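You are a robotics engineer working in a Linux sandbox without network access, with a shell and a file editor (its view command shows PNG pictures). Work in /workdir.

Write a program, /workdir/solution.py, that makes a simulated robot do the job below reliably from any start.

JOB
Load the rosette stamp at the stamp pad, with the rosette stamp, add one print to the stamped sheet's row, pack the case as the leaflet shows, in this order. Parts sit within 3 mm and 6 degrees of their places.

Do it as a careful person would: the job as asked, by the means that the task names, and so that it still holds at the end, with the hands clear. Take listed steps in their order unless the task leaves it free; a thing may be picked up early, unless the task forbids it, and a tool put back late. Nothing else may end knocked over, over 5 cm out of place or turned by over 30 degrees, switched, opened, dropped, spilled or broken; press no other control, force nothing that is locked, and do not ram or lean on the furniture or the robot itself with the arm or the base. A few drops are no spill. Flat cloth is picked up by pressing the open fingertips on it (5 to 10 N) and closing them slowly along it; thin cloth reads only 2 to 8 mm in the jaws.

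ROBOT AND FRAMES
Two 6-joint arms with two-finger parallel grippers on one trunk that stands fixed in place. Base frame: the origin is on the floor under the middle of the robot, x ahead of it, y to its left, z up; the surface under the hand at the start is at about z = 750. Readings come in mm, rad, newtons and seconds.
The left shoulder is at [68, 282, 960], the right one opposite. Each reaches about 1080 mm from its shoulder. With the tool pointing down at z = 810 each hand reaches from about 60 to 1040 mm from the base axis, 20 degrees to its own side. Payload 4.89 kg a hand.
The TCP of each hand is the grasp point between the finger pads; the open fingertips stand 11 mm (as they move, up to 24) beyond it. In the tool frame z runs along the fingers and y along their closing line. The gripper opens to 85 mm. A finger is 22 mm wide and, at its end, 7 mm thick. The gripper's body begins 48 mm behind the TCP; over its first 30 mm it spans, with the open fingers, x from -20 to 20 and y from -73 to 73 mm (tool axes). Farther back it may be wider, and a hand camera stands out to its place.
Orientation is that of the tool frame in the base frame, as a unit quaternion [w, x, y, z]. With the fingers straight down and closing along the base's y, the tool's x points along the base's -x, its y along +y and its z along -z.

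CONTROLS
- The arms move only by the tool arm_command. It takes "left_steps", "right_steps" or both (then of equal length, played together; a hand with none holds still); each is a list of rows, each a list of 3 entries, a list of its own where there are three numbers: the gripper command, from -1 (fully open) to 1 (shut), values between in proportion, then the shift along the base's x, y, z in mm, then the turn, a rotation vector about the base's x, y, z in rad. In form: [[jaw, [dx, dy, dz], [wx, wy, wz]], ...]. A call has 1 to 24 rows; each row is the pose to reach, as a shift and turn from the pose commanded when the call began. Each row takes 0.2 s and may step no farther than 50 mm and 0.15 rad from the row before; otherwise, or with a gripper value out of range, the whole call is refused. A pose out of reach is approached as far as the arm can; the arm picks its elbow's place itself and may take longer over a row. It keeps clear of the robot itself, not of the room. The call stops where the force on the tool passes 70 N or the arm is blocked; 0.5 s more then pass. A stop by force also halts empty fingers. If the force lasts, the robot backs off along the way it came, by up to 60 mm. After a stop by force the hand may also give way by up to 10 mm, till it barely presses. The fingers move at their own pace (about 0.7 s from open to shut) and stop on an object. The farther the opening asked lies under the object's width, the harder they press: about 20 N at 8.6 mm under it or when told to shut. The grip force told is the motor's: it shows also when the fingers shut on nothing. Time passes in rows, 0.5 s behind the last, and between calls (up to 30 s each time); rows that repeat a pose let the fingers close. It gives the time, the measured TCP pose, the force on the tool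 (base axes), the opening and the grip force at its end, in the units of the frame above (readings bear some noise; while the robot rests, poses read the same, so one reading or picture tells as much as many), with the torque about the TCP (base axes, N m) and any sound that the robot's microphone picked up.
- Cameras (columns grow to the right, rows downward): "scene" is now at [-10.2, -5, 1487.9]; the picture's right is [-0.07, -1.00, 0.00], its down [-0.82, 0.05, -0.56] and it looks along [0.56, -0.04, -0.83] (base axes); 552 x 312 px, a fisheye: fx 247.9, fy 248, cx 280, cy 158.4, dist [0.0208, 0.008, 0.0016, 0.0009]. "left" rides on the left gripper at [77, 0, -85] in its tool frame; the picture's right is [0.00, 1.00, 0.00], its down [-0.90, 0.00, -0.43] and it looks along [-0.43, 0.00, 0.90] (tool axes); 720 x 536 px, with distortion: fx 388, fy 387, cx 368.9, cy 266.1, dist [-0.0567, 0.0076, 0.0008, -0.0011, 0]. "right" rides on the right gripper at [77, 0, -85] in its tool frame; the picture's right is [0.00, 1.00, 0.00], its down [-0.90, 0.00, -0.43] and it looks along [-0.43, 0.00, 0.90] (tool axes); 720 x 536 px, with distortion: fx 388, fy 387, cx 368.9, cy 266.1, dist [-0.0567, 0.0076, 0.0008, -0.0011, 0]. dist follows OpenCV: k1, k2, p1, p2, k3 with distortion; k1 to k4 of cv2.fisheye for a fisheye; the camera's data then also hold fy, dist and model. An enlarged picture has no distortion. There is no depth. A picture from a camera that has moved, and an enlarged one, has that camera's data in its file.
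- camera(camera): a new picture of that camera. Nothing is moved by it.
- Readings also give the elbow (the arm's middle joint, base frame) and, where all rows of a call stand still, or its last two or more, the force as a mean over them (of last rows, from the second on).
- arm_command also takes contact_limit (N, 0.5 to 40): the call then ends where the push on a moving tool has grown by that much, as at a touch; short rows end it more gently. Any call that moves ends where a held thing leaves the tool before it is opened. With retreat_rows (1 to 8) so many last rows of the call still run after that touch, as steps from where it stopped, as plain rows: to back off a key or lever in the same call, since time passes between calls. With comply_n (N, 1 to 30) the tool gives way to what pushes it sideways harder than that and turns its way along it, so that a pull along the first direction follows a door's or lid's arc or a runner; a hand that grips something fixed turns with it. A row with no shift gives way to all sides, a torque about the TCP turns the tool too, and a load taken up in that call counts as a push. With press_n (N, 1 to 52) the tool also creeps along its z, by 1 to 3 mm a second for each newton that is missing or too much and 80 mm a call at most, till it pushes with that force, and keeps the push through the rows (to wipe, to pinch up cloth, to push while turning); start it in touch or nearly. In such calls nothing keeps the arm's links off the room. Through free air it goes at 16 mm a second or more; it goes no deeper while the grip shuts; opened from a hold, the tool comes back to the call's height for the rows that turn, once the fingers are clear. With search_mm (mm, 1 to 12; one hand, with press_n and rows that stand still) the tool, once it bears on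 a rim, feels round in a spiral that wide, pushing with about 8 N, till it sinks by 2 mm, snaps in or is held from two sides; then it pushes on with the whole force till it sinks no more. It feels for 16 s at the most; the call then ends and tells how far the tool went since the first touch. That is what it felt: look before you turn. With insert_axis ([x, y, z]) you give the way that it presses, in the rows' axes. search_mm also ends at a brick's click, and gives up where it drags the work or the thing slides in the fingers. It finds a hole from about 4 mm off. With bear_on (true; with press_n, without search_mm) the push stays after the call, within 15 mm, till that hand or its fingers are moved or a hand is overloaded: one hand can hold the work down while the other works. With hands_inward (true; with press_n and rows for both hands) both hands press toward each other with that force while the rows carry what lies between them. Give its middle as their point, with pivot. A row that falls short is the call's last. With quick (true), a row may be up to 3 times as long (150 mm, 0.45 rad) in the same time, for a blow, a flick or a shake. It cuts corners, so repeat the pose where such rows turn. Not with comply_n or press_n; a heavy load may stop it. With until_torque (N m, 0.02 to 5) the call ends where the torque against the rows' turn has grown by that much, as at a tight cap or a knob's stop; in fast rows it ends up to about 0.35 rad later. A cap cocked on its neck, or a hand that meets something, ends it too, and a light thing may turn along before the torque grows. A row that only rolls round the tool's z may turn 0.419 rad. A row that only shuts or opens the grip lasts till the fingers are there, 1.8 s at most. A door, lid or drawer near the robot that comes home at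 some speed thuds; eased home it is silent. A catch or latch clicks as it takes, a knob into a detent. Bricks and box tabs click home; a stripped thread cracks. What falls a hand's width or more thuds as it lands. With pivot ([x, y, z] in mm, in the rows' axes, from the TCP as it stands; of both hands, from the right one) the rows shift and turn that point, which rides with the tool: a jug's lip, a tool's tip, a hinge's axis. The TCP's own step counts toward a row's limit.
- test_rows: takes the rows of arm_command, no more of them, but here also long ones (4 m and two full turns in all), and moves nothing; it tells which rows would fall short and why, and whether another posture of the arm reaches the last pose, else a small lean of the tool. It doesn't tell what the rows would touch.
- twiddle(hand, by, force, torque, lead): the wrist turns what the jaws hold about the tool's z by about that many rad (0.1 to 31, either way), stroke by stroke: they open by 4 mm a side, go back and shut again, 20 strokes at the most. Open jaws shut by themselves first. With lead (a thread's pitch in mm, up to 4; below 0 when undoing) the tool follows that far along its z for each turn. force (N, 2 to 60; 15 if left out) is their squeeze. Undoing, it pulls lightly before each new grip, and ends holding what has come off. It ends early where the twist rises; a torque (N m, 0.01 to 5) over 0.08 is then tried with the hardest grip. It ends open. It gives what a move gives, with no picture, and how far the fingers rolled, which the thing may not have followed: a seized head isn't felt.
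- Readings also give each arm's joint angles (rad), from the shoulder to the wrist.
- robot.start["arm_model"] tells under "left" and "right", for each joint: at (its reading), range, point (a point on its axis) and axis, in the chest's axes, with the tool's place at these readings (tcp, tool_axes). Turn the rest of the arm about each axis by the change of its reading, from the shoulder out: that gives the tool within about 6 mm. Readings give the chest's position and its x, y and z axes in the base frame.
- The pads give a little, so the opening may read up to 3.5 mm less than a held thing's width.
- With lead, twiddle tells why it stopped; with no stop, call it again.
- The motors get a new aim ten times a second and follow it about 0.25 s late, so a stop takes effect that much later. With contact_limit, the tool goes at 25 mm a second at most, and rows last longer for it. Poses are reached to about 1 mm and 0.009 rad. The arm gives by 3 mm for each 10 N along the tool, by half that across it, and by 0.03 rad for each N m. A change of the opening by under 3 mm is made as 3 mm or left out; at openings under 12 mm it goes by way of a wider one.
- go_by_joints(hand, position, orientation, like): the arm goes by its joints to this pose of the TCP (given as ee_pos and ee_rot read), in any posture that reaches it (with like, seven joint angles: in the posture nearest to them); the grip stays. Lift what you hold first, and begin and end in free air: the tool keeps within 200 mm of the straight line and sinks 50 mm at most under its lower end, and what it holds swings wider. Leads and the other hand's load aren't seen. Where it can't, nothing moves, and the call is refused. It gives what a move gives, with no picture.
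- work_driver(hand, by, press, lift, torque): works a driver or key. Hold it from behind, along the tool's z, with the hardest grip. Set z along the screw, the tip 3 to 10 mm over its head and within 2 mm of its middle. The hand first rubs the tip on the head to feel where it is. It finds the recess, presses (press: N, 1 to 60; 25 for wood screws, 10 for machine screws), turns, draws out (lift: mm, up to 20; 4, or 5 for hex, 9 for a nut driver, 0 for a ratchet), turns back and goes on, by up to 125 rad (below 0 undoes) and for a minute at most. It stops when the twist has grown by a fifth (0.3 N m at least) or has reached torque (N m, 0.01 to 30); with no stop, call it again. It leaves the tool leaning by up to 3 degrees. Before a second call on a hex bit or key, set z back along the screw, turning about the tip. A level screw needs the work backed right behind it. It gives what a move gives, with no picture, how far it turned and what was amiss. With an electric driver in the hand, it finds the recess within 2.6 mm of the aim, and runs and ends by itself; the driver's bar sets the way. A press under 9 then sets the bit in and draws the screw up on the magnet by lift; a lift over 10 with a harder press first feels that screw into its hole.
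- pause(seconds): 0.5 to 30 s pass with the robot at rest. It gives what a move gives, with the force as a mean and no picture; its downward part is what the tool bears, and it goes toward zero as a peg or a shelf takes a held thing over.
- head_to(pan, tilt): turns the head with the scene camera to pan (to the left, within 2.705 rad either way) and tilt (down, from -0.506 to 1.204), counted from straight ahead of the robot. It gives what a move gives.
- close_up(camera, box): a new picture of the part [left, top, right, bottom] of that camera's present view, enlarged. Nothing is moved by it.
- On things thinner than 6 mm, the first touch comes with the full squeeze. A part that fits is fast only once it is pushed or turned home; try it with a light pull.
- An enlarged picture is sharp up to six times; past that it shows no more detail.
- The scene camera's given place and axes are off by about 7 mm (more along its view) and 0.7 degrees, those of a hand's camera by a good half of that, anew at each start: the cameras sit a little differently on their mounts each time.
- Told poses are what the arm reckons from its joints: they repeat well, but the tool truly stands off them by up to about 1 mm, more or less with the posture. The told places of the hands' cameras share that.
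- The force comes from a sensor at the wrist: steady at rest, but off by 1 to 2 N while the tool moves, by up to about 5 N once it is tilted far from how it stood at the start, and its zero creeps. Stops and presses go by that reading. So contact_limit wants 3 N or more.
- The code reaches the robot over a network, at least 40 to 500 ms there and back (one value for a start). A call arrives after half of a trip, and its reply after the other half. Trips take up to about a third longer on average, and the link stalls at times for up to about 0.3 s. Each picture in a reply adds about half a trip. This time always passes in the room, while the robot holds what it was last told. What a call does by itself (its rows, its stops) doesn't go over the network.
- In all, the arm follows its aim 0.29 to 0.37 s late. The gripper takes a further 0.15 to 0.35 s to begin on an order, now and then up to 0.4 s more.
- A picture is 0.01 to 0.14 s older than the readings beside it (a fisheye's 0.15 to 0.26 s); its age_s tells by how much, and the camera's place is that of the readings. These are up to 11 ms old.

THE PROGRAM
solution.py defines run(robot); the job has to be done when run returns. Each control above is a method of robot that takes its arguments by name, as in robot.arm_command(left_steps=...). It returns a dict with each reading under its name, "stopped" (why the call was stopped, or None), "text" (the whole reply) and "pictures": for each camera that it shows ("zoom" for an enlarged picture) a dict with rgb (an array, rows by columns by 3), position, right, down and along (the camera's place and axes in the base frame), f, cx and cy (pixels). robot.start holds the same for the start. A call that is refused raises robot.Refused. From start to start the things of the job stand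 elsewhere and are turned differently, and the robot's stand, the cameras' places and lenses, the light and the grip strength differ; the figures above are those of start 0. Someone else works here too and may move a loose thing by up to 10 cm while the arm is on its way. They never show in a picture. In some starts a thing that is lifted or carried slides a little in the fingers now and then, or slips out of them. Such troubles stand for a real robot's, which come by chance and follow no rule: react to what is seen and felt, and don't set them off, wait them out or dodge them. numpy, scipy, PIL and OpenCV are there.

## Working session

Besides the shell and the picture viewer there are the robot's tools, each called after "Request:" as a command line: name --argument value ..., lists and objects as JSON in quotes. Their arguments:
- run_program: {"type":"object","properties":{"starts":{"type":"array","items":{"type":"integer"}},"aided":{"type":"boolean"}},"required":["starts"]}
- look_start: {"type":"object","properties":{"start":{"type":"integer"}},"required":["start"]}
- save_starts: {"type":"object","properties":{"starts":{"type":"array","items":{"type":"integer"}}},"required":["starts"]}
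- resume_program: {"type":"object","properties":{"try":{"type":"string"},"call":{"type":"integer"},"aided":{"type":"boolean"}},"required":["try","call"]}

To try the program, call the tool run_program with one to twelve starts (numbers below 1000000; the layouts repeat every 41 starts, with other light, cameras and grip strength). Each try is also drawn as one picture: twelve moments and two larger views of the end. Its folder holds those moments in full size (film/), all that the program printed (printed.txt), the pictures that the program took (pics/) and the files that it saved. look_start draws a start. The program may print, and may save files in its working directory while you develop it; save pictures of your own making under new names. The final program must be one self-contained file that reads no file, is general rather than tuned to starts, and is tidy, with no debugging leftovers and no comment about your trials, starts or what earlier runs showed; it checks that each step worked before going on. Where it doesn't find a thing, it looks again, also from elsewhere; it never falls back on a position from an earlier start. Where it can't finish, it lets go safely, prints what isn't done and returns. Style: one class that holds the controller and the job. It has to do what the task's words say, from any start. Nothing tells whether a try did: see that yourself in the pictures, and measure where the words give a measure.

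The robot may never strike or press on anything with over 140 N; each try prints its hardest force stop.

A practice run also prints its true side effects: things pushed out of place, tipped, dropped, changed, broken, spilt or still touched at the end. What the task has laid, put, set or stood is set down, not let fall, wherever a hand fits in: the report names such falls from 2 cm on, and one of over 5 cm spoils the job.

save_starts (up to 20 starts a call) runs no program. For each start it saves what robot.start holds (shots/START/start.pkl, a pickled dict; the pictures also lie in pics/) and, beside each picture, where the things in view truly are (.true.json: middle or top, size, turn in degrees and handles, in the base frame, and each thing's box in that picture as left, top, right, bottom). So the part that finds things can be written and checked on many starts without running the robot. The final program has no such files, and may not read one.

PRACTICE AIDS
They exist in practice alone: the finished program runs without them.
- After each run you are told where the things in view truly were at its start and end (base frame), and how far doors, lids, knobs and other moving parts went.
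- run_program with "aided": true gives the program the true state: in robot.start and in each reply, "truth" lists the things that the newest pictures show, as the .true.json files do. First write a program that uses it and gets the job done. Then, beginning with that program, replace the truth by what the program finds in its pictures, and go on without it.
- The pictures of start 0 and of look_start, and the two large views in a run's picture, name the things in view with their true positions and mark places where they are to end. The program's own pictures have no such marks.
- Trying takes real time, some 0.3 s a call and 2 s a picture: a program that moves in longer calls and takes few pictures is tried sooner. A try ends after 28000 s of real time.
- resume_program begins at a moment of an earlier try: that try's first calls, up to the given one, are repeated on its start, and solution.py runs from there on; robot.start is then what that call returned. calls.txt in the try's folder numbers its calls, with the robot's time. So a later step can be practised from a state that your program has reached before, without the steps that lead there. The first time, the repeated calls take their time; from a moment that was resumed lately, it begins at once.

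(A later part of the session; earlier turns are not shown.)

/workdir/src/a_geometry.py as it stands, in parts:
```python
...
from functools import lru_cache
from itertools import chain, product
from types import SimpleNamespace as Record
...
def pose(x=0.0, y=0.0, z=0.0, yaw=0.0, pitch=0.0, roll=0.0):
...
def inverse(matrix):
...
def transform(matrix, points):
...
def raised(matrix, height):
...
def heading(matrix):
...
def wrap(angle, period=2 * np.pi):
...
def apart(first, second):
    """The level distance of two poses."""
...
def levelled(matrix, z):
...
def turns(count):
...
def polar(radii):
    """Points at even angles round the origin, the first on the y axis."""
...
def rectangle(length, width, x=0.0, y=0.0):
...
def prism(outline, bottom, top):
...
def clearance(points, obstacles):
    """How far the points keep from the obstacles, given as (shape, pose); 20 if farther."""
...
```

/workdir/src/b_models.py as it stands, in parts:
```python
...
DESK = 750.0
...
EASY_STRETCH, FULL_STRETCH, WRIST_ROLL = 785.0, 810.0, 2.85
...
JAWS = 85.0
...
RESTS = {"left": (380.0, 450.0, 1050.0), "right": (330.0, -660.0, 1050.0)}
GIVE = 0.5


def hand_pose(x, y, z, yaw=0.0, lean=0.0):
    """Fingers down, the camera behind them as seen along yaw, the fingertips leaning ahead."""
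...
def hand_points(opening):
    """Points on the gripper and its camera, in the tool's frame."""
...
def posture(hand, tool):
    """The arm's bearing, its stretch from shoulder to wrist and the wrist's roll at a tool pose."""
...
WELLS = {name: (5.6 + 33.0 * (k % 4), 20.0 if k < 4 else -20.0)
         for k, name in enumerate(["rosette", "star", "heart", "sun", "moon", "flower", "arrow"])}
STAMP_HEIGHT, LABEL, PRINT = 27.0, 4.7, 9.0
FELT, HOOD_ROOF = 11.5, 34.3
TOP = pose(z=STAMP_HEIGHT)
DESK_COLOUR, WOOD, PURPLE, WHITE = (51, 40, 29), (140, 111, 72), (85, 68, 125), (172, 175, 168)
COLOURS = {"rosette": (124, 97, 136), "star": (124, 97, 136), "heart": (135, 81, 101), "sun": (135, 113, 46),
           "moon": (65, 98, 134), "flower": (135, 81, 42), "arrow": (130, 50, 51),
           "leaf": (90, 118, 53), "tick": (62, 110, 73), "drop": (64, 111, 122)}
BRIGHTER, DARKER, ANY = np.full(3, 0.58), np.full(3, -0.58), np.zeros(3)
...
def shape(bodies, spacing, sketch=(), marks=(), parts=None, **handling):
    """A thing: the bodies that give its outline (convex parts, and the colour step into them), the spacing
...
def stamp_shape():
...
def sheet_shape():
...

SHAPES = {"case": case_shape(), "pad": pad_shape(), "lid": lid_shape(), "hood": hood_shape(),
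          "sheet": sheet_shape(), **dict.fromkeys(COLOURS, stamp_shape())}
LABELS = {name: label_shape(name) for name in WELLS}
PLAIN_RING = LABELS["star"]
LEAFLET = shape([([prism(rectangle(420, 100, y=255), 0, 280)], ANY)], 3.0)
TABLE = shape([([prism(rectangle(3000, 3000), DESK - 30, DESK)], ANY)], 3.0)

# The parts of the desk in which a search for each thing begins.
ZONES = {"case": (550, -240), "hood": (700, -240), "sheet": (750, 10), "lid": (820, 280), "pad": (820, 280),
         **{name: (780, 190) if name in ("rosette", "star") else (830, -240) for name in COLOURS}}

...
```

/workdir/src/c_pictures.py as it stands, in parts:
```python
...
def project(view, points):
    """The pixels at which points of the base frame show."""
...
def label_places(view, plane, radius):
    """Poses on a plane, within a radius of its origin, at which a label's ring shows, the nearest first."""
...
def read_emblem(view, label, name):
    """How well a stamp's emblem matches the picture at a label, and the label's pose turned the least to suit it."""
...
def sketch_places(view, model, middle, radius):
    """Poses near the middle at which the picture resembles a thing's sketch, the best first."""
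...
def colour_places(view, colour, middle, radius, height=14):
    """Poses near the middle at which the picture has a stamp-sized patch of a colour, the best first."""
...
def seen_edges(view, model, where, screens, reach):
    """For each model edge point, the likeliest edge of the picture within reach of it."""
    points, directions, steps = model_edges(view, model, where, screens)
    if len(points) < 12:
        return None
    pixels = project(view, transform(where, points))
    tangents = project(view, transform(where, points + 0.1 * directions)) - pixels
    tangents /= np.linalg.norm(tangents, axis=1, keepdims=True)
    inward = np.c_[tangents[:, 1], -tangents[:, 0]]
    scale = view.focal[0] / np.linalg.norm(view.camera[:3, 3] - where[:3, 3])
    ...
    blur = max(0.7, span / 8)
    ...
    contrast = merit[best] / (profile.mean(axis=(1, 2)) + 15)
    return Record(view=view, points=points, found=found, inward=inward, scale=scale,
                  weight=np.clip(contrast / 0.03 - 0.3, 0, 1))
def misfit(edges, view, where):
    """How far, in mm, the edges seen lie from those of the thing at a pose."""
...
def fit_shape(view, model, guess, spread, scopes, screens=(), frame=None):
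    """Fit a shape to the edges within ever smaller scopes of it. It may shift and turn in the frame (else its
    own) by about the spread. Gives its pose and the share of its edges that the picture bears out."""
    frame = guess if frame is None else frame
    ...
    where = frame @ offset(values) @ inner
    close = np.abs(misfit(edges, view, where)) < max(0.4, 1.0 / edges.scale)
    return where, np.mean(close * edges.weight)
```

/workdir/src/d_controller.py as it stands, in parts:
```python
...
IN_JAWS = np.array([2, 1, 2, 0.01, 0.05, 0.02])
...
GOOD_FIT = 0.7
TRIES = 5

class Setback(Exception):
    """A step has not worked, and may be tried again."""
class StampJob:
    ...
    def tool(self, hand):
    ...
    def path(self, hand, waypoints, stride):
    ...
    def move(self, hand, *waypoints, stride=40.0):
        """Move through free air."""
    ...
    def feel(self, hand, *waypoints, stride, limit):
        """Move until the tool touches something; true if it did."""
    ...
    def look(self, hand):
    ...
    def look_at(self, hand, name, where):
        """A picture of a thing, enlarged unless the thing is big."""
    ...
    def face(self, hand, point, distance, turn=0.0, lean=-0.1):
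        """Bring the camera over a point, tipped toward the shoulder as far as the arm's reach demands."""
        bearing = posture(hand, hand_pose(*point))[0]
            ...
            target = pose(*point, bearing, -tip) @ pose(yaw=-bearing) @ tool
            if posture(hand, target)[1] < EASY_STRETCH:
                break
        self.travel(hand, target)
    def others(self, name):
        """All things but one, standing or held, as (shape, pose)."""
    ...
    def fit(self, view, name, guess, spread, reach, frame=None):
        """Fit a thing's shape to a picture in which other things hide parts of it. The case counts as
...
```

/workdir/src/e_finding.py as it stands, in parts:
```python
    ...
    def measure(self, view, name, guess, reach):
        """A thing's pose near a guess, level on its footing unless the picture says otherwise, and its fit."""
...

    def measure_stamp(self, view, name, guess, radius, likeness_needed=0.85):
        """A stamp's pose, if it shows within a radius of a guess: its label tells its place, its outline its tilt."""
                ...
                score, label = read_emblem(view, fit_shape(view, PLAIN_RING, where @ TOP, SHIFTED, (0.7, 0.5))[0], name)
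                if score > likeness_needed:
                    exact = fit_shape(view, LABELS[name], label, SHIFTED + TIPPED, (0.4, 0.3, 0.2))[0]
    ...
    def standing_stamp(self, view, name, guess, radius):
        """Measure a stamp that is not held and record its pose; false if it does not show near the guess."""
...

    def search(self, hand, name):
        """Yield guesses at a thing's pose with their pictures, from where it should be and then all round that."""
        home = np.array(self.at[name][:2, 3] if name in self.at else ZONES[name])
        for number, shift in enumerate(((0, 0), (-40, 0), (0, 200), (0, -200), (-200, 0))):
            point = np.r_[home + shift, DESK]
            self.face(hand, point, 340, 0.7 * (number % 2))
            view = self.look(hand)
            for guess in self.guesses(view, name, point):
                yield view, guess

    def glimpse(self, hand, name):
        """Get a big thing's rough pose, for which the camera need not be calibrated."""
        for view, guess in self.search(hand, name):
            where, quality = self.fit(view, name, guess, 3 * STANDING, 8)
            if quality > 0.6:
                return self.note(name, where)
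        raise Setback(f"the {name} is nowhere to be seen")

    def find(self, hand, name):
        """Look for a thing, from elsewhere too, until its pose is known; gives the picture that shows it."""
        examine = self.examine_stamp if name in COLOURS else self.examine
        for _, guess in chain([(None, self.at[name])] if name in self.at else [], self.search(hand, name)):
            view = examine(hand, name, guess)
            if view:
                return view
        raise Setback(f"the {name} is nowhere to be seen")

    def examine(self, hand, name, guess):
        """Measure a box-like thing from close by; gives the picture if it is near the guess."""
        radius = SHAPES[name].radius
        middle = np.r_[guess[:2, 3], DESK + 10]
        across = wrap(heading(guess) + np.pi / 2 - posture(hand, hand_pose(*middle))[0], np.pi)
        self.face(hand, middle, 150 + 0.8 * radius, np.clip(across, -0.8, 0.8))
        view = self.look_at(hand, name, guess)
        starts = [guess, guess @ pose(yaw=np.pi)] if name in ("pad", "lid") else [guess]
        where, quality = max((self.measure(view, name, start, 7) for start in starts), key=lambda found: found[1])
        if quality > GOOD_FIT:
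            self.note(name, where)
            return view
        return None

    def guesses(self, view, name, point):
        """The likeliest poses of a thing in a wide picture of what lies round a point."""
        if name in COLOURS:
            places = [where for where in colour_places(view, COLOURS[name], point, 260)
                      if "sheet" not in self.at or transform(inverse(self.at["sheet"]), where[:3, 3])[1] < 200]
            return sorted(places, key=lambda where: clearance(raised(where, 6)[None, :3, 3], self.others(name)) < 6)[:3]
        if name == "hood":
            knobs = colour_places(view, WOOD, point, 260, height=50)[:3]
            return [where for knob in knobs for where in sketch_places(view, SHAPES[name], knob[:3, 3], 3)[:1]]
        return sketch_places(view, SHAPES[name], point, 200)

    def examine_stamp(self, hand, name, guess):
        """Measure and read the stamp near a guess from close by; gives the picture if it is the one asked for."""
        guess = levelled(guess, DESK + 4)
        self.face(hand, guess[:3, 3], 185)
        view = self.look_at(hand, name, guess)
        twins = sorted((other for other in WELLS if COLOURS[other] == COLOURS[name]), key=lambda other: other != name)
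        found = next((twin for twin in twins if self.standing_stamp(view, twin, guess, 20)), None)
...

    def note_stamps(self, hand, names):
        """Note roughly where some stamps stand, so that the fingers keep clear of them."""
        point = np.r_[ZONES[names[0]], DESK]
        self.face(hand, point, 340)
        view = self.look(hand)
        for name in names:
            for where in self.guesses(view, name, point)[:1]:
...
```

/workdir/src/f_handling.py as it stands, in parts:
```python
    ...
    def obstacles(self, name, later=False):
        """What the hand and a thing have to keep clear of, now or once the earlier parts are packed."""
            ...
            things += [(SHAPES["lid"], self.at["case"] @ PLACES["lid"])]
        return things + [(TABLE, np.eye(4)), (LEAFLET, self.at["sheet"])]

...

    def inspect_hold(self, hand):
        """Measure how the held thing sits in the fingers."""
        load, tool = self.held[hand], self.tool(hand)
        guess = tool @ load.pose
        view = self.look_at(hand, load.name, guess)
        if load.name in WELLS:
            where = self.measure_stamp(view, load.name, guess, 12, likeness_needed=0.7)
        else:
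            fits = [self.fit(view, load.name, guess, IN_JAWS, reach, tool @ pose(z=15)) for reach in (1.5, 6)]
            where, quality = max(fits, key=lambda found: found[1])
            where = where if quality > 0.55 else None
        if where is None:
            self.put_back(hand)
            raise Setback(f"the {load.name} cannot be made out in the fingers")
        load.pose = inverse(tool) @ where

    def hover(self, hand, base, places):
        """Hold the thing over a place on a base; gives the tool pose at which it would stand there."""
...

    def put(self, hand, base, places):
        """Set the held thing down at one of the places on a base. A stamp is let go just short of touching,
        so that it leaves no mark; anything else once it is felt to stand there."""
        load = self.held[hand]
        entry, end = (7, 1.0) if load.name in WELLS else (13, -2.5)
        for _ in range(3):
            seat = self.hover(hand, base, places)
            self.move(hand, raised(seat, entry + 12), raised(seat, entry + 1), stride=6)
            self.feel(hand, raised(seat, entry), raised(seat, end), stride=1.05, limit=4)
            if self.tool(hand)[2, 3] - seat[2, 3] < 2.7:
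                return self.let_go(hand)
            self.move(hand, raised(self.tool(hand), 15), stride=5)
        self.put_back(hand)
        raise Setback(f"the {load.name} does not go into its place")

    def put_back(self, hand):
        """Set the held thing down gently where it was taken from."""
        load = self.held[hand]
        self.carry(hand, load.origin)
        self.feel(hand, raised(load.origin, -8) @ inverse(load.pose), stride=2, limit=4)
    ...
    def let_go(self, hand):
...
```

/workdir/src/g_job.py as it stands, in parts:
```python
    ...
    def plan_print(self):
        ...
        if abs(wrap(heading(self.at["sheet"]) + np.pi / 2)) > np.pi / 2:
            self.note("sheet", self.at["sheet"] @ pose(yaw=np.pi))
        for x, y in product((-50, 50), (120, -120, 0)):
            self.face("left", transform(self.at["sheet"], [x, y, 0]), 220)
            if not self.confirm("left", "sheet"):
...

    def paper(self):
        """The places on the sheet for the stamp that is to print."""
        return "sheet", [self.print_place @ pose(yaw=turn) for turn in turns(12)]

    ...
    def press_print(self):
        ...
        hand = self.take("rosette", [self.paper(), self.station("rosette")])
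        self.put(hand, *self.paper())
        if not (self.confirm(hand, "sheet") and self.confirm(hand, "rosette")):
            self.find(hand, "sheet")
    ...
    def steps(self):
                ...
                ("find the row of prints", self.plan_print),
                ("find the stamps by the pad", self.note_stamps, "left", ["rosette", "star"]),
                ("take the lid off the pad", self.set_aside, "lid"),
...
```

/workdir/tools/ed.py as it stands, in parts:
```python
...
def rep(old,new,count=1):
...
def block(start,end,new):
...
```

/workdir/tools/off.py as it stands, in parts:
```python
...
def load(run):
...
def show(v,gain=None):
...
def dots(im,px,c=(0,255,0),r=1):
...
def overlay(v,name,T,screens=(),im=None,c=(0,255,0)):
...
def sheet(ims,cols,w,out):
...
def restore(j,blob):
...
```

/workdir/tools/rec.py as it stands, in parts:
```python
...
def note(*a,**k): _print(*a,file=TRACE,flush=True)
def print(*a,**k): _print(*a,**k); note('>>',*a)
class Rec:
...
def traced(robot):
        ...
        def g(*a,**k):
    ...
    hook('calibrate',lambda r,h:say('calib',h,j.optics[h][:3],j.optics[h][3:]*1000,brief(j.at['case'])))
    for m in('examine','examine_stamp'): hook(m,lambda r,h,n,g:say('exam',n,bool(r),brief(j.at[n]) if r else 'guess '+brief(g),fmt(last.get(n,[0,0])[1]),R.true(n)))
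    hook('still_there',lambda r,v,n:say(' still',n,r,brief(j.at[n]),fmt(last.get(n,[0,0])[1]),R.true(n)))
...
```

View /tmp/m.png

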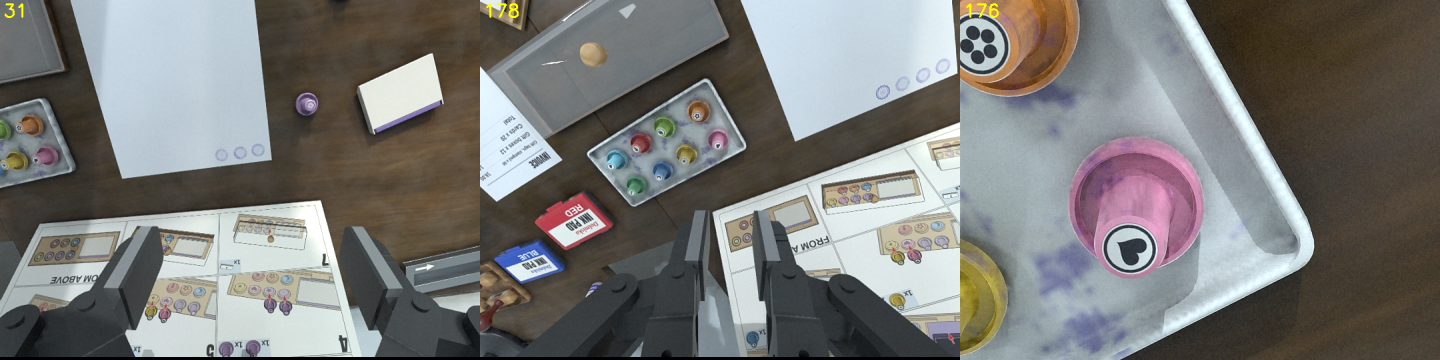

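```bash
cd /workdir
cat > /tmp/c.py <<'E'
import sys; sys.path.insert(0,'/workdir/tools')
from off import *
for run in sys.argv[1:]:
    j,log,V,X=load(run)
    for k in V:
        if log[k][0]!='close_up' or k not in X: continue
        restore(j,X[k]); h=log[k][1]['camera']; l=j.held[h]
        if not(l and l.name in WELLS): continue
        v=V[k](); l=j.held[h]; g=v.tool@l.pose
        px=project(v,(g@TOP)[:3,3])
        if v.focal[0]<800 or np.linalg.norm(px-[360,268])>130 or log[k-1][0]=='arm_command': continue
        eye=transform(inverse(g@TOP),v.camera[:3,3]); ang=np.degrees(np.arccos(eye[2]/np.linalg.norm(eye)))
        lp=label_places(v,g@TOP,12)
        w=j.measure_stamp(v,l.name,g,12,likeness_needed=-1)
        s='-'
        if w is not None:
            sc=read_emblem(v,w@TOP,l.name)[0]; d=inverse(v.tool)@w; s=f"{(d-l.pose)[:3,3]} {np.degrees(Rotation.from_matrix(d[:3,:3]@l.pose[:3,:3].T).as_rotvec())} sc{sc:.2f}"
        o,q=j.fit(v,l.name,g,IN_JAWS,1.5,v.tool@pose(z=15)); d=inverse(v.tool)@o
        print(run[-3:],k,l.name[:4],round(ang),len(lp),s,'| outl',(d-l.pose)[:3,3],np.degrees(Rotation.from_matrix(d[:3,:3]@l.pose[:3,:3].T).as_rotvec())[1].round(1),round(q,2))
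E
python3 /tmp/c.py 019_start8 019_start3 019_start29 2>&1 | cut -c1-170
```

```text
rt8 73 rose 68 1 [0.14 0.52 0.02] [ 0.82  1.39 -0.4 ] sc0.67 | outl [-0.28  0.65  0.57] 0.4 0.98
rt8 87 rose 69 1 [0.32 0.39 0.44] [-0.13  1.59 -2.22] sc0.62 | outl [-0.06  0.53  0.88] 0.3 1.0
rt8 101 rose 69 1 [-0.42 -0.04 -0.47] [16.15 -6.53 26.35] sc0.28 | outl [0.07 0.48 0.74] 0.3 1.0
rt8 115 rose 69 1 [-0.59  0.71  0.22] [16.17 -3.94 25.23] sc0.51 | outl [-0.09  1.14  0.5 ] 0.1 0.98
rt8 129 rose 69 1 [-0.64  0.14 -0.02] [15.96 -4.66 25.34] sc0.30 | outl [-0.06  0.61  0.49] 0.2 0.98
rt8 143 rose 68 1 [0.14 0.44 0.62] [2.75 2.67 0.89] sc0.45 | outl [-0.12  0.74  0.59] 0.2 0.94
rt8 157 rose 69 1 [0.82 0.75 0.56] [-0.27  2.15 -1.1 ] sc0.55 | outl [0.43 0.77 0.91] 0.7 1.0
rt8 171 rose 68 1 [ 0.2  -0.24  0.33] [ 2.86  2.53 -0.29] sc0.47 | outl [-0.21  0.23  0.55] 0.1 1.0
rt8 185 rose 68 1 [0.66 0.58 0.23] [ 0.51  1.75 -0.25] sc0.62 | outl [0.28 0.66 0.66] 0.6 1.0
rt3 73 rose 68 1 [0.09 0.18 0.07] [11.67  0.86 20.97] sc0.67 | outl [-0.23  0.16  0.61] 0.3 1.0
rt3 87 rose 68 0 - | outl [-1.26 -0.61 -0.62] -0.2 0.72
rt3 101 rose 68 1 [ 0.7  -0.86 -0.57] [1.56 1.37 0.3 ] sc0.79 | outl [ 0.07 -0.62  0.38] 0.6 1.0
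rt3 109 rose 69 1 [1.05 0.26 1.2 ] [-0.97  2.65 -0.57] sc0.54 | outl [0.76 0.18 1.3 ] 0.9 0.98
rt3 123 rose 68 1 [ 0.49  0.27 -0.49] [-0.92  1.68 -0.64] sc0.74 | outl [-0.15  0.14  0.38] 0.7 1.0
rt3 131 rose 70 1 [ 0.35 -0.13 -0.07] [ 0.24  1.35 -0.15] sc0.72 | outl [ 0.22 -0.08 -0.09] 0.5 0.92
rt3 203 rose 68 0 - | outl [-1.57 -0.11 -0.43] -0.5 0.77
rt3 217 rose 68 1 [ 0.48  0.13 -0.56] [-0.5   1.01  0.26] sc0.78 | outl [-0.15 -0.02  0.58] 0.6 1.0
rt3 235 star 39 1 [ 0.06  0.04 -0.11] [ 0.12  0.53 -1.  ] sc0.96 | outl [ 0.14  0.07 -0.32] 0.4 1.0
rt3 253 hear 40 1 [0.24 0.13 0.14] [-0.26  0.23  0.  ] sc0.97 | outl [0.3  0.06 0.02] 0.2 1.0
rt3 269 sun 39 1 [-0.12  0.49 -0.11] [-0.15 -0.03 10.  ] sc0.97 | outl [-0.12  0.43 -0.09] -0.0 1.0
rt3 285 moon 39 1 [0.48 0.34 0.47] [ 0.3   0.24 -1.  ] sc0.97 | outl [0.51 0.37 0.36] 0.1 0.85
rt3 301 flow 39 1 [-0.19  0.31  6.55] [ 0.1  -0.04  2.  ] sc0.97 | outl [0.02 0.26 0.2 ] -0.2 0.71
rt3 307 flow 37 1 [ 0.09 -0.1  -0.03] [ 0.01 -0.05  0.  ] sc0.97 | outl [ 0.06 -0.1   0.04] 0.0 0.91
rt3 323 arro 40 1 [0.18 0.39 0.24] [0.21 0.3  1.  ] sc0.94 | outl [0.17 0.38 0.15] -0.0 0.93
rt3 329 arro 40 1 [ 0.2  -0.15  0.16] [0.03 0.13 0.  ] sc0.94 | outl [ 0.24 -0.13  0.07] 0.1 0.98
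rt3 335 arro 40 1 [-0.19  0.15 -0.14] [-0.14 -0.1  -1.  ] sc0.94 | outl [-0.18  0.11 -0.13] -0.0 0.98
rt3 352 arro 39 1 [-0.07  1.09 -0.08] [-1.15  0.25 -0.  ] sc0.94 | outl [-0.16 -0.02  0.38] -0.4 0.58
t29 85 rose 56 1 [ 0.88 -0.3  -0.3 ] [-0.29  0.47 -0.96] sc0.96 | outl [ 0.48 -0.29  0.31] 0.2 1.0
t29 93 rose 57 1 [ 0.04 -0.11  0.11] [0.28 0.14 0.96] sc0.95 | outl [-0.46 -0.1   0.88] -0.4 1.0
t29 179 rose 42 1 [ 0.76 -0.33 -0.53] [ 0.89  0.17 -0.  ] sc0.98 | outl [ 0.52 -0.17 -0.07] 0.4 1.0
t29 195 star 70 1 [ 1.17 -0.15 -0.05] [0.52 2.52 0.86] sc0.63 | outl [ 0.61 -0.14  0.51] 0.9 1.0
t29 213 hear 42 1 [0.43 0.2  0.38] [ 0.04  0.31 -1.  ] sc0.95 | outl [0.46 0.19 0.25] 0.1 0.98
t29 229 sun 42 1 [ 0.3   0.49 -0.42] [ 0.1  -0.07  1.  ] sc0.95 | outl [ 0.1   0.48 -0.05] 0.1 1.0
t29 245 moon 42 1 [0.6  0.22 0.03] [0.02 0.15 1.  ] sc0.96 | outl [0.43 0.19 0.3 ] 0.1 0.78
t29 261 flow 42 1 [0.46 0.35 0.27] [-0.27 -0.18 -0.  ] sc0.95 | outl [0.33 0.26 0.5 ] -0.2 1.0
t29 277 arro 42 1 [ 0.44 -0.37  0.21] [ 0.06  0.25 -0.  ] sc0.93 | outl [ 0.45 -0.32  0.16] 0.2 0.97
```

```bash
cd /workdir; grep -E "(exam|still) sun" runs/019_start3/trace.txt; python3 tools/vw.py 019_start3 3 480 87 203 352
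```

```text
#261 t544 exam sun True [919.2 -280.7 755.5 | -3.0 t0.0] 1.00 true [920.0, -281.0] 754.0 -93.0 t0
#263 t546  still sun True [919.1 -281.1 754.7 | -3.0 t0.0] 0.99 true [920.0, -281.0] 754.0 -93.0 t0
#275 t568 exam sun True [663.7 -408.3 757.3 | -42.6 t0.0] 0.90 true [664.0, -409.0] 756.0 -103.0 t0
#365 t728  still sun True [663.7 -408.3 757.1 | -42.6 t0.0] 0.96 true [664.0, -409.0] 756.0 -103.0 t0
```

View /tmp/m.png

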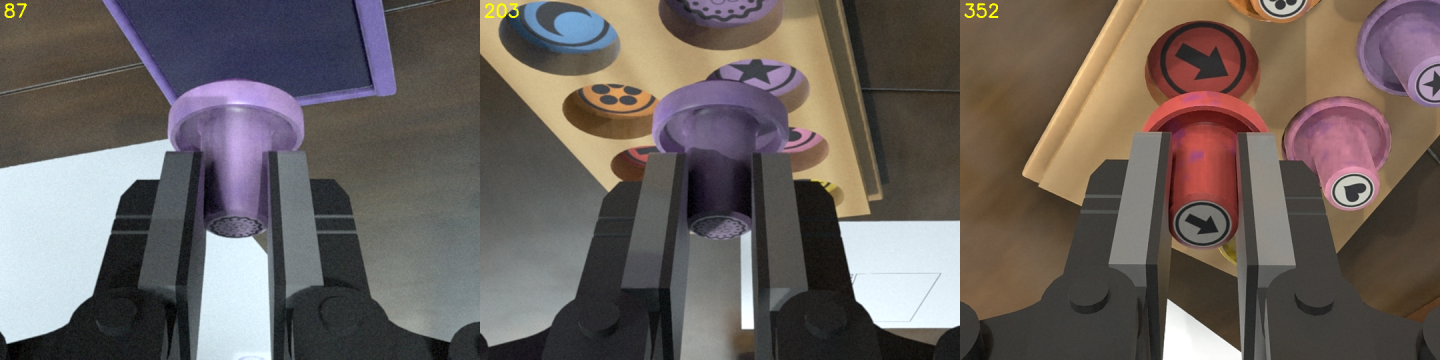

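```bash
cd /workdir; cat > /tmp/c.py <<'E'
import sys; sys.path.insert(0,'/workdir/tools')
from off import *
ims=[]
for run,ks in (('019_start3',(73,87,109,203,269,301,352)),('019_start8',(73,101,143))):
    j,log,V,X=load(run)
    for k in ks:
        v=V[k](); l=j.held[v.hand]; g=v.tool@l.pose; best=None
        for S,reach in ((IN_JAWS,1.5),(IN_JAWS,6),(IN_JAWS*[2,1,2,1,2,1],4),(IN_JAWS*[2,1,2,1,2,1],8)):
            o,q=j.fit(v,l.name,g,S,reach,v.tool@pose(z=15)); d=inverse(v.tool)@o
            print(k,reach,(d-l.pose)[:3,3],np.degrees(Rotation.from_matrix(d[:3,:3]@l.pose[:3,:3].T).as_rotvec())[1].round(1),round(q,2),end=' | ')
            if best is None or q>best[0]: best=q,o
        print()
        if k in(87,203,301): ims.append(overlay(v,l.name,best[1]))
sheet(ims,3,480,'/tmp/m.png')
E
python3 /tmp/c.py
```

```text
73 1.5 [-0.23  0.16  0.61] 0.3 1.0 | 73 6 [-0.21  0.17  0.6 ] 0.3 1.0 | 73 4 [-0.23  0.16  0.74] 0.6 1.0 | 73 8 [-0.23  0.16  0.74] 0.6 1.0 | 
87 1.5 [-1.26 -0.61 -0.62] -0.2 0.72 | 87 6 [ 2.6  -0.83  1.67] 0.4 0.8 | 87 4 [ 2.15 -0.86  3.32] 1.8 1.0 | 87 8 [ 2.12 -0.86  3.34] 1.7 1.0 | 
109 1.5 [0.76 0.18 1.3 ] 0.9 0.98 | 109 6 [0.77 0.18 1.28] 0.9 0.98 | 109 4 [0.74 0.17 1.56] 1.5 1.0 | 109 8 [0.74 0.17 1.56] 1.5 1.0 | 
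203 1.5 [-1.57 -0.11 -0.43] -0.5 0.77 | 203 6 [ 2.29 -0.09  1.89] 0.3 0.83 | 203 4 [ 1.79 -0.11  3.65] 1.4 1.0 | 203 8 [ 1.85 -0.1   3.23] 0.8 0.98 | 
269 1.5 [-0.12  0.43 -0.09] -0.0 1.0 | 269 6 [-0.13  0.43 -0.08] -0.0 1.0 | 269 4 [-0.13  0.43 -0.07] 0.0 1.0 | 269 8 [-0.15  0.43 -0.06] -0.0 0.97 | 
301 1.5 [0.02 0.26 0.2 ] -0.2 0.71 | 301 6 [0.04 0.27 0.17] -0.2 0.74 | 301 4 [ 0.16  0.28 -0.03] -0.0 0.74 | 301 8 [ 0.39  0.29 -0.36] 0.3 0.74 | 
352 1.5 [-0.16 -0.02  0.38] -0.4 0.58 | 352 6 [-0.16 -0.02  0.37] -0.4 0.58 | 352 4 [-1.32  0.69  1.49] -2.1 1.0 | 352 8 [-0.28  0.3  -0.33] -0.1 0.62 | 
73 1.5 [-0.28  0.65  0.57] 0.4 0.98 | 73 6 [-0.29  0.65  0.58] 0.4 1.0 | 73 4 [-0.26  0.65  0.69] 0.9 1.0 | 73 8 [-0.26  0.65  0.68] 0.9 1.0 | 
101 1.5 [0.07 0.48 0.74] 0.3 1.0 | 101 6 [0.07 0.48 0.74] 0.3 1.0 | 101 4 [-0.01  0.49  0.92] 0.4 1.0 | 101 8 [-0.01  0.49  0.92] 0.4 1.0 | 
143 1.5 [-0.12  0.74  0.59] 0.2 0.94 | 143 6 [-0.11  0.74  0.58] 0.3 0.98 | 143 4 [-0.21  0.73  0.79] 0.4 0.98 | 143 8 [-0.21  0.73  0.79] 0.4 0.98 | 
```

View /tmp/m.png

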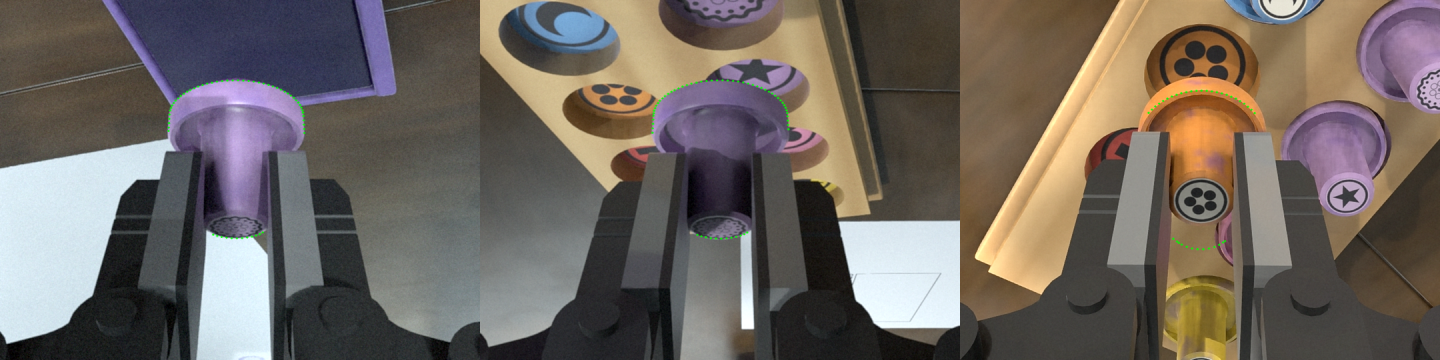

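```bash
cd /workdir; python3 /tmp/a.py 019_start1 83 86 | cut -c1-170; for s in 3:133 23:83 29:95 ; do k=${s#*:}; python3 /tmp/a.py 019_start${s%:*} $((k-1)) $((k+1)) | cut -c1-170; done; for s in 3 23 29 37; do grep -E "sheet|(exam|still) rosette" runs/019_start$s/trace.txt | head -24 | cut -c1-66 | awk '{printf "%s %s z%s|", $3,$4,$8}'; echo; done;  grep -h -E "sheet" runs/019_start3/trace.txt | cut -c1-80
```

```text
83 left 6 jaw1.00 cmd [  0.14   0.22 -33.82] err [-0.24 -0.22  0.42] pos [900.6 -23.5 796.7] F [-0.2, -0.2, 1.1] M [0.03, -0.01, 0.01] op 13.1 
84 left 8 jaw1.00 cmd [ 0.24  0.22 -7.42] err [-0.34  0.18 -0.08] pos [900.5 -23.1 789.2] F [-0.6, -0.3, 1.9] M [0.02, -0.03, 0.02] op 13.1 
85 left 1 jaw0.48 cmd [0. 0. 0.] err [0. 0. 0.] pos [900.5 -23.1 789.2] F [-0.6, 0.0, 1.3] M [0.0, -0.05, 0.01] op 22.1 
86 left 6 jaw0.48 cmd [ 0.  0. 60.] err [-0.2 -0.1 -0.3] pos [900.3 -23.2 848.9] F [-0.7, -0.5, 0.4] M [0.05, -0.09, 0.02] op 22.1 
132 left 6 jaw1.00 cmd [ -0.79   0.16 -33.2 ] err [0.59 0.24 0.5 ] pos [944.3 -22.8 795.1] F [0.4, -0.6, -0.1] M [0.1, 0.03, 0.03] op 12.8 
133 left 8 jaw1.00 cmd [-0.59 -0.24 -7.5 ] err [-0.21  0.04  0.2 ] pos [943.5 -23.  787.8] F [0.0, -0.9, 0.1] M [0.12, -0.02, 0.06] op 12.8 
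134 left 1 jaw0.48 cmd [0. 0. 0.] err [0. 0. 0.] pos [943.5 -23.  787.8] F [0.0, -0.9, 0.3] M [0.12, 0.0, 0.06] op 22.8 
82 left 6 jaw1.00 cmd [ -0.08   0.43 -34.75] err [-0.32 -0.43 -0.35] pos [898.4 -22.9 794. ] F [1.0, 0.2, 0.3] M [-0.03, 0.15, -0.01] op 13.2 
83 left 7 jaw1.00 cmd [ 0.32  0.43 -6.65] err [0.68 0.47 0.15] pos [899.4 -22.  787.5] F [1.3, 0.6, 0.7] M [-0.06, 0.2, -0.01] op 13.2 
84 left 1 jaw0.48 cmd [0. 0. 0.] err [-0.1  0.   0. ] pos [899.3 -22.  787.5] F [1.0, 0.5, 0.9] M [-0.06, 0.17, -0.02] op 22.0 
94 right 6 jaw1.00 cmd [  0.39   0.18 -33.84] err [ 0.71  0.12 -0.16] pos [950.2 -77.8 795.9] F [-0.4, -0.6, 0.7] M [0.1, -0.03, 0.04] op 12.8 
95 right 8 jaw1.00 cmd [-0.71 -0.12 -6.84] err [-0.59 -0.58  0.14] pos [948.9 -78.5 789.2] F [0.1, -0.9, 0.9] M [0.14, 0.06, 0.06] op 12.8 
96 right 1 jaw0.48 cmd [0. 0. 0.] err [0.  0.1 0. ] pos [948.9 -78.4 789.2] F [0.0, -0.5, 0.6] M [0.11, 0.03, 0.04] op 22.8 
exam sheet z750.5|still sheet z750.2|exam rosette z750.6|still rosette z750.1|exam rosette z750.3|still rosette z750.2|exam rosette z750.4|still rosette z750.2|still sheet z750.4|exam rosette z750.6|still rosette z750.3|still sheet z750.3|still sheet z750.4|still rosette z750.4|exam rosette z750.5|still rosette z750.8|still sheet z750.5|exam rosette z750.4|still rosette z750.2|exam rosette z755.9|still rosette z757.3|
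exam sheet z750.8|still sheet z750.4|exam rosette z749.9|still rosette z749.8|still sheet z750.1|still sheet z750.2|still rosette z749.7|exam rosette z750.2|still rosette z749.7|still sheet z750.2|exam rosette z756.3|still rosette z756.8|
exam sheet z750.1|still sheet z750.1|exam rosette z750.7|still rosette z750.7|still sheet z750.3|still sheet z750.4|still rosette z751.1|exam rosette z750.7|still rosette z751.0|still sheet z750.5|exam rosette z750.7|still rosette z750.6|exam rosette z756.8|still rosette z756.8|
exam sheet z750.6|still sheet z750.4|exam rosette z751.2|still rosette z751.4|still sheet z751.0|still sheet z750.8|still rosette z751.7|exam rosette z751.9|still rosette z751.5|still sheet z751.1|exam rosette z757.1|
#26 t58 exam sheet True [821.7 -41.0 750.5 | -90.2 t0.0] 1.00 
#28 t61  still sheet True [822.4 -41.1 750.2 | -90.2 t0.0] 1.00 
#108 t232  still sheet True [822.6 -41.7 750.4 | -90.2 t0.0] 1.00 
#130 t277  still sheet True [822.3 -41.9 750.3 | -90.1 t0.0] 1.00 
#136 t286  still sheet True [822.4 -41.6 750.4 | -90.1 t0.0] 1.00 
#153 t314  still sheet True [822.2 -41.4 750.5 | -90.1 t0.0] 1.00 
```

```bash
cd /workdir/tools; cat > /tmp/e.py <<'E'
from ed import *
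# --- the leaflet as a thing of its own
rep('''          "sheet": sheet_shape(), **dict.fromkeys(COLOURS, stamp_shape())}''',
'''          "sheet": sheet_shape(), "leaflet": leaflet_shape(), **dict.fromkeys(COLOURS, stamp_shape())}''')
rep('''LEAFLET = shape([([prism(rectangle(420, 100, y=255), 0, 280)], ANY)], 3.0)
''','')
rep('''SHAPES = {"case"''','''def leaflet_shape():
    """The room that the leaflet on its stand takes up, in the frame of the sheet before it."""
    return shape([([prism(rectangle(420, 100, y=255), 0, 280)], ANY)], 3.0)


SHAPES = {"case"''')
rep('''things + [(TABLE, np.eye(4)), (LEAFLET, self.at["sheet"])]''','''things + [(TABLE, np.eye(4))]''')
rep('''            self.note("sheet", self.at["sheet"] @ pose(yaw=np.pi))
''','''            self.note("sheet", self.at["sheet"] @ pose(yaw=np.pi))
        self.at.setdefault("leaflet", self.at["sheet"])
''')
rep('''"sheet": (750, 10), "lid": (820, 280), "pad": (820, 280),
         **{name: (780, 190) if name in ("rosette", "star") else (830, -240) for name in COLOURS}}''',
'''"sheet": (750, 10), "lid": (800, 280), "pad": (800, 280),
         **{name: (730, 180) if name in ("rosette", "star") else (810, -240) for name in COLOURS}}''')
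rep("FELT, HOOD_ROOF = 11.5, 34.3","FELT, HOOD_ROOF = 11.5, 34.3")
# --- face keeps clear
rep('''tipped toward the shoulder as far as the arm's reach demands."""''','''tipped toward the shoulder as far as reach and room demand."""''')
rep('''            if posture(hand, target)[1] < EASY_STRETCH:
                break''','''            room = clearance(transform(target, hand_points(JAWS)), self.obstacles(None))
            if posture(hand, target)[1] < EASY_STRETCH and room > 15:
                break''')
# --- a fit needs edges both ways
rep('''    close = np.abs(misfit(edges, view, where)) < max(0.4, 1.0 / edges.scale)
    return where, np.mean(close * edges.weight)''','''    borne_out = edges.weight * (np.abs(misfit(edges, view, where)) < max(0.4, 1.0 / edges.scale))
    crosswise = np.linalg.eigvalsh(edges.directions.T * borne_out @ edges.directions)[1]
    return where, np.mean(borne_out) if crosswise > 4 else 0.0''')
rep('''Gives its pose and the share of its edges that the picture bears out."""''','''Gives its pose and the share of its edges that the picture bears out,
    which counts as none if they all run one way."""''')
rep('''Record(view=view, points=points, found=found,''','''Record(view=view, points=points, directions=directions, found=found,''')
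# --- stamps
rep("def measure_stamp(self, view, name, guess, radius, likeness_needed=0.85):","def measure_stamp(self, view, name, guess, radius):")
rep("if score > likeness_needed:","if score > 0.85:")
block("    def search(self, hand, name):","    def glimpse",'''    def search(self, hand, name):
        """Yield guesses at a thing's pose, each with its picture: round where it was last seen, round its
        part of the desk, and on all sides of that. No place is offered more than twice."""
        points = [self.at[name][:2, 3]] if name in self.at else []
        points += list(np.array([(0, 0), (0, 200), (-200, 0), (0, -200)]) + ZONES[name])
        offered = []
        for number, (x, y) in enumerate(points):
            view, guesses = self.survey(hand, [name], np.array([x, y, DESK]), 0.6 * (number % 2))
            for guess in guesses[name]:
                if sum(apart(guess, other) < 25 for other in offered) < 2:
                    offered.append(guess)
                    yield view, guess

''')
block("    def search(self, hand, name):","    def glimpse",'''    def search(self, hand, name):
        """Yield guesses at a thing's pose, each with its picture: round where it was last seen, round its
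        part of the desk, and on all sides of that. No place is offered more than twice."""
        points = [self.at[name][:2, 3]] if name in self.at else []
        points += list(np.array([(0, 0), (0, 200), (-200, 0), (0, -200)]) + ZONES[name])
        offered = []
        for number, (x, y) in enumerate(points):
            point = np.array([x, y, DESK])
            self.face(hand, point, OVERVIEW, 0.6 * (number % 2))
            view = self.look(hand)
            for guess in self.guesses(view, name, point):
                if sum(apart(guess, other) < 25 for other in offered) < 2:
                    offered.append(guess)
                    yield view, guess

''')
rep("TRIES = 5","OVERVIEW = 390\nTRIES = 5")
block("    def find(self, hand, name):","    def note_stamps",'''    def find(self, hand, name):
        """Look for a thing, from elsewhere too, until its pose is known; gives the picture that shows it."""
        examine = self.examine_stamp if name in COLOURS else self.examine
        known = [(None, self.at[name])] if name in self.at else []
        for (_, guess), turn in zip(chain(known, self.search(hand, name)), cycle((0.0, -0.5, 0.5))):
            view = examine(hand, name, guess, turn)
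            if view:
                return view
        raise Setback(f"the {name} is nowhere to be seen")

    def guesses(self, view, name, point):
        """The likeliest poses of a thing in a wide picture of what lies round a point."""
        if name in COLOURS:
            places = colour_places(view, COLOURS[name], point, 260)
            places.sort(key=lambda where: clearance(raised(where, 6)[None, :3, 3], self.others(name)) < 6)
        elif name == "hood":
            knobs = colour_places(view, WOOD, point, 260, height=50)[:3]
            places = [where for knob in knobs for where in sketch_places(view, SHAPES[name], knob[:3, 3], 3)[:1]]
        else:
            places = sketch_places(view, SHAPES[name], point, 200)
        if "leaflet" in self.at:
            places = [where for where in places if (inverse(self.at["leaflet"]) @ where)[1, 3] < 200]
        return places[:3]

    def examine(self, hand, name, guess, turn):
        """Measure a box-like thing from close by; gives the picture if it is near the guess."""
        middle = np.r_[guess[:2, 3], DESK + 10]
        across = wrap(heading(guess) + np.pi / 2 - posture(hand, hand_pose(*middle))[0], np.pi)
        distance = OVERVIEW if name == "sheet" else 150 + 0.8 * SHAPES[name].radius
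        self.face(hand, middle, distance, np.clip(across, -0.8, 0.8) + turn)
        view = self.look_at(hand, name, guess)
        starts = [guess, guess @ pose(yaw=np.pi)] if name in ("pad", "lid") else [guess]
        where, quality = max((self.measure(view, name, start, 7) for start in starts), key=lambda found: found[1])
        if quality > GOOD_FIT:
            self.note(name, where)
            return view
        return None

    def examine_stamp(self, hand, name, guess, turn):
        """Measure and read the stamp near a guess from close by; gives the picture if it is the one asked for."""
        self.face(hand, np.r_[guess[:2, 3], DESK + 4], 185, turn)
        view = self.look_at(hand, name, levelled(guess, DESK + 4))
        twins = sorted((other for other in WELLS if COLOURS[other] == COLOURS[name]), key=lambda other: other != name)
        for height, twin in product((4, 19, 34), twins):
            if self.standing_stamp(view, twin, levelled(guess, DESK + height), 20):
                return view if twin == name else None
        return None

''')
rep("from itertools import chain, product","from itertools import chain, cycle, product")
rep('''        self.face(hand, point, 340)
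        view = self.look(hand)
        for name in names:''','''        self.face(hand, point, OVERVIEW)
        view = self.look(hand)
        for name in names:''')
rep('''                ("find the stamps by the pad", self.note_stamps, "left", ["rosette", "star"]),''',
'''                ("find the rosette", self.find, "left", "rosette"),
                ("find the star", self.find, "left", "star"),''')
# --- hold
block("    def inspect_hold","    def hover",'''    def inspect_hold(self, hand):
        """Measure how the held thing sits in the fingers: by its label if that can be read, else by its outline."""
        load, tool = self.held[hand], self.tool(hand)
        guess, stamp = tool @ load.pose, load.name in WELLS
        view = self.look_at(hand, load.name, guess)
        where = self.measure_stamp(view, load.name, guess, 12) if stamp else None
        if where is None:
            fits = [self.fit(view, load.name, guess, spread, reach, tool @ pose(z=15))
                    for spread, reach in ((IN_JAWS, 1.5), (2 * IN_JAWS, 4), (2 * IN_JAWS, 8))]
            where, quality = max(fits, key=lambda found: found[1])
            if quality < (0.85 if stamp else 0.55):
                self.put_back(hand)
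                raise Setback(f"the {load.name} cannot be made out in the fingers")
        load.pose = inverse(tool) @ where

''')
block("    def put(self","    def put_back",'''    def put(self, hand, base, places):
        """Set the held thing down at one of the places on a base. A stamp is let go just short of touching,
        so that it leaves no mark; anything else once it is felt to stand there. A thing that catches on a
        rim is tried a little to each side."""
        load = self.held[hand]
        entry, end = (7, 1.0) if load.name in WELLS else (13, -2.5)
        for aside in ([], polar([0.9] * 4), polar([1.3] * 6)):
            seat = self.hover(hand, base, places)
            self.move(hand, raised(seat, entry + 12), raised(seat, entry + 1), stride=6)
            for x, y in [(0, 0), *aside]:
                aim = pose(x, y) @ seat
                self.feel(hand, raised(aim, entry), raised(aim, end), stride=1.05, limit=4)
                if self.tool(hand)[2, 3] - seat[2, 3] < 2.7:
                    return self.let_go(hand)
                self.move(hand, pose(z=seat[2, 3] + entry + 1 - self.tool(hand)[2, 3]) @ self.tool(hand), stride=3)
        self.put_back(hand)
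        raise Setback(f"the {load.name} does not go into its place")

''')
rep("self.move(hand, pose(z=seat[2, 3] + entry + 1 - self.tool(hand)[2, 3]) @ self.tool(hand), stride=3)","self.move(hand, raised(aim, entry + 1), stride=3)")
rep('''    def paper(self):
        """The places on the sheet for the stamp that is to print."""
        return "sheet", [self.print_place @ pose(yaw=turn) for turn in turns(12)]''','''    def paper(self, height=0.0):
        """The places on the sheet for the stamp that is to print."""
        return "sheet", [self.print_place @ pose(z=height, yaw=turn) for turn in turns(12)]''')
rep('''        self.put(hand, *self.paper())
''','''        footing = np.clip(self.held[hand].origin[2, 3] - self.at["sheet"][2, 3], 0, 1.5)
        self.put(hand, *self.paper(footing + PAPER_GAP))
''')
rep("GIVE = 0.5\n","GIVE = 0.5\n")
rep("OVERVIEW = 390\n","OVERVIEW = 390\nPAPER_GAP = 1.2\n")
E
PYTHONPATH=. python3 /tmp/e.py; sed -i "s/hook(m,lambda r,h,n,g:say/hook(m,lambda r,h,n,g,t:say/" rec.py; cat > /tmp/c.py <<'E'
import sys; sys.path.insert(0,'/workdir/tools')
from off import *
for run in sys.argv[1:]:
    j,log,V,X=load(run)
    for k in V:
        if log[k][0]!='close_up' or k not in X: continue
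        restore(j,X[k]); h=log[k][1]['camera']; l=j.held[h]
        if not(l and l.name in('pad','lid','hood')): continue
        v=V[k](); l=j.held[h]; g=v.tool@l.pose; print(run[-3:],k,l.name,end=' ')
        for S,reach in ((IN_JAWS,1.5),(2*IN_JAWS,4),(2*IN_JAWS,8)):
            o,q=j.fit(v,l.name,g,S,reach,v.tool@pose(z=15)); d=inverse(v.tool)@o
            print((d-l.pose)[:3,3],np.degrees(Rotation.from_matrix(d[:3,:3]@l.pose[:3,:3].T).as_rotvec())[1].round(1),round(q,2),end=' | ')
        print()
E
python3 /tmp/c.py 019_start3 019_start29 019_start37 019_start23
```

```text
rt3 44 lid [0.67 0.07 3.36] 3.5 0.94 | [0.74 0.07 3.39] 3.7 0.94 | [0.74 0.07 3.39] 3.7 0.94 | 
rt3 59 pad [ 0.29 -0.11  0.44] 0.4 0.93 | [ 0.29 -0.09  0.45] 0.4 0.93 | [ 0.29 -0.1   0.45] 0.4 0.93 | 
rt3 165 pad [ 0.02  0.19 -0.26] 0.2 0.89 | [-1.03 -0.46  1.26] -0.8 0.77 | [-1.03 -0.45  1.23] -0.8 0.78 | 
rt3 193 lid [0.31 0.52 0.63] -0.2 0.94 | [0.3  0.51 0.64] -0.2 0.94 | [0.3  0.51 0.64] -0.2 0.94 | 
t29 44 lid [ 0.16 -0.25  0.11] -0.3 0.95 | [ 0.16 -0.25  0.1 ] -0.3 0.95 | [ 0.16 -0.25  0.1 ] -0.3 0.95 | 
t29 69 pad [-0.61 -0.39  1.76] -0.9 0.79 | [ 0.36 -0.82  0.32] 0.1 0.93 | [ 0.35 -0.83  0.31] 0.1 0.94 | 
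t29 135 pad [ 0.64 -0.29  0.14] -0.0 0.85 | [-0.61 -1.05  1.74] -1.1 0.74 | [-0.59 -1.05  1.7 ] -1.0 0.73 | 
t29 151 lid [0.35 0.38 0.11] -0.2 0.95 | [0.36 0.38 0.11] -0.2 0.95 | [0.36 0.38 0.11] -0.2 0.95 | 
t29 157 lid [-0.12 -0.24 -0.03] -0.1 0.95 | [-0.12 -0.24 -0.03] -0.1 0.95 | [-0.12 -0.24 -0.03] -0.1 0.95 | 
t29 163 lid [0.16 0.04 0.04] 0.1 0.95 | [0.16 0.04 0.04] 0.1 0.95 | [0.16 0.04 0.04] 0.1 0.95 | 
t37 44 lid [0.69 0.45 0.02] 0.1 1.0 | [0.69 0.44 0.01] 0.2 1.0 | [0.69 0.44 0.01] 0.2 1.0 | 
t37 73 pad [ 0.37  0.44 -0.24] 0.0 0.94 | [-0.63  1.05  1.25] -0.9 0.87 | [-0.63  1.05  1.25] -0.9 0.87 | 
t37 130 pad [-0.35  0.51  1.13] -0.7 0.72 | [ 0.66  1.   -0.23] 0.2 0.84 | [ 0.66  1.   -0.22] 0.2 0.84 | 
t37 158 lid [0.93 0.25 0.31] -0.0 1.0 | [0.94 0.25 0.3 ] -0.0 1.0 | [0.94 0.25 0.3 ] -0.0 1.0 | 
t23 44 lid [0.31 0.68 0.29] -0.1 0.91 | [0.29 0.67 0.3 ] -0.1 0.91 | [0.29 0.67 0.3 ] -0.1 0.91 | 
t23 59 pad [-0.61  0.36  1.6 ] -1.0 0.77 | [0.28 0.92 0.25] 0.0 0.96 | [0.28 0.92 0.26] 0.0 0.96 | 
t23 116 pad [0.21 0.39 0.11] -0.3 0.81 | [-0.05  0.42 -0.2 ] -1.2 0.81 | [-0.04  0.42 -0.18] -1.1 0.8 | 
t23 132 lid [0.68 0.09 0.32] -0.3 0.96 | [0.68 0.1  0.31] -0.3 0.96 | [0.68 0.1  0.31] -0.3 0.96 | 
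t23 138 lid [ 0.01 -0.06  0.01] -0.0 0.96 | [ 0.02 -0.06  0.  ] -0.0 0.93 | [ 0.02 -0.06  0.  ] -0.0 0.93 | 
t23 144 lid [ 0.07 -0.21 -0.03] -0.1 0.95 | [ 0.07 -0.22 -0.02] -0.1 0.95 | [ 0.07 -0.22 -0.02] -0.1 0.95 | 
```

```bash
cd /workdir; cat > /tmp/d.py <<'E'
import sys; sys.path.insert(0,'/workdir/tools')
from off import *
ims=[]
for a in sys.argv[3:]:
    run,k,name=a.split(':'); k=int(k)
    j,log,V,X=load(run); v=V[k](); restore(j,X[k+1]); l=j.held[v.hand]; T=v.tool@l.pose if l and l.name==name else j.at[name]
    e=seen_edges(v,SHAPES[name],T,[(m,raised(w,-2.0*(m is SHAPES['case']))) for m,w in j.others(name)],0.6); im=show(v)
    m=np.abs(misfit(e,v,T))<max(0.4,1/e.scale); px=project(v,transform(T,e.points))
    dots(im,px[m&(e.weight>0.6)],(0,255,0)); dots(im,px[m&(e.weight<=0.6)],(255,255,0),2); dots(im,px[~m],(255,0,0),2); ims.append(im); print(a,np.mean(m*e.weight))
sheet(ims,int(sys.argv[1]),int(sys.argv[2]),'/tmp/m.png')
E
cp /tmp/d.py tools/edges.py; python3 tools/edges.py 2 640 019_start8:54:pad 019_start37:122:pad; grep -h -E "(exam|still) (pad|lid|hood|case) True" runs/019*/trace.txt | sed 's/.*\(exam\|still\) \([a-z]*\) True \[.*\] \([01]\.[0-9]*\) .*/\1 \2 \3/' | sort -k3 -n | head -20 | tr '\n' ';'
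```

```text
019_start8:54:pad 0.7159076194903473
019_start37:122:pad 0.7887012523023784
still hood 0.71;still pad 0.71;still pad 0.72;exam hood 0.73;still pad 0.74;still pad 0.74;exam pad 0.76;exam hood 0.78;still pad 0.78;still pad 0.80;still pad 0.80;exam hood 0.81;still lid 0.82;exam hood 0.83;still case 0.83;exam hood 0.84;still pad 0.84;exam hood 0.85;exam hood 0.85;exam pad 0.85;
```

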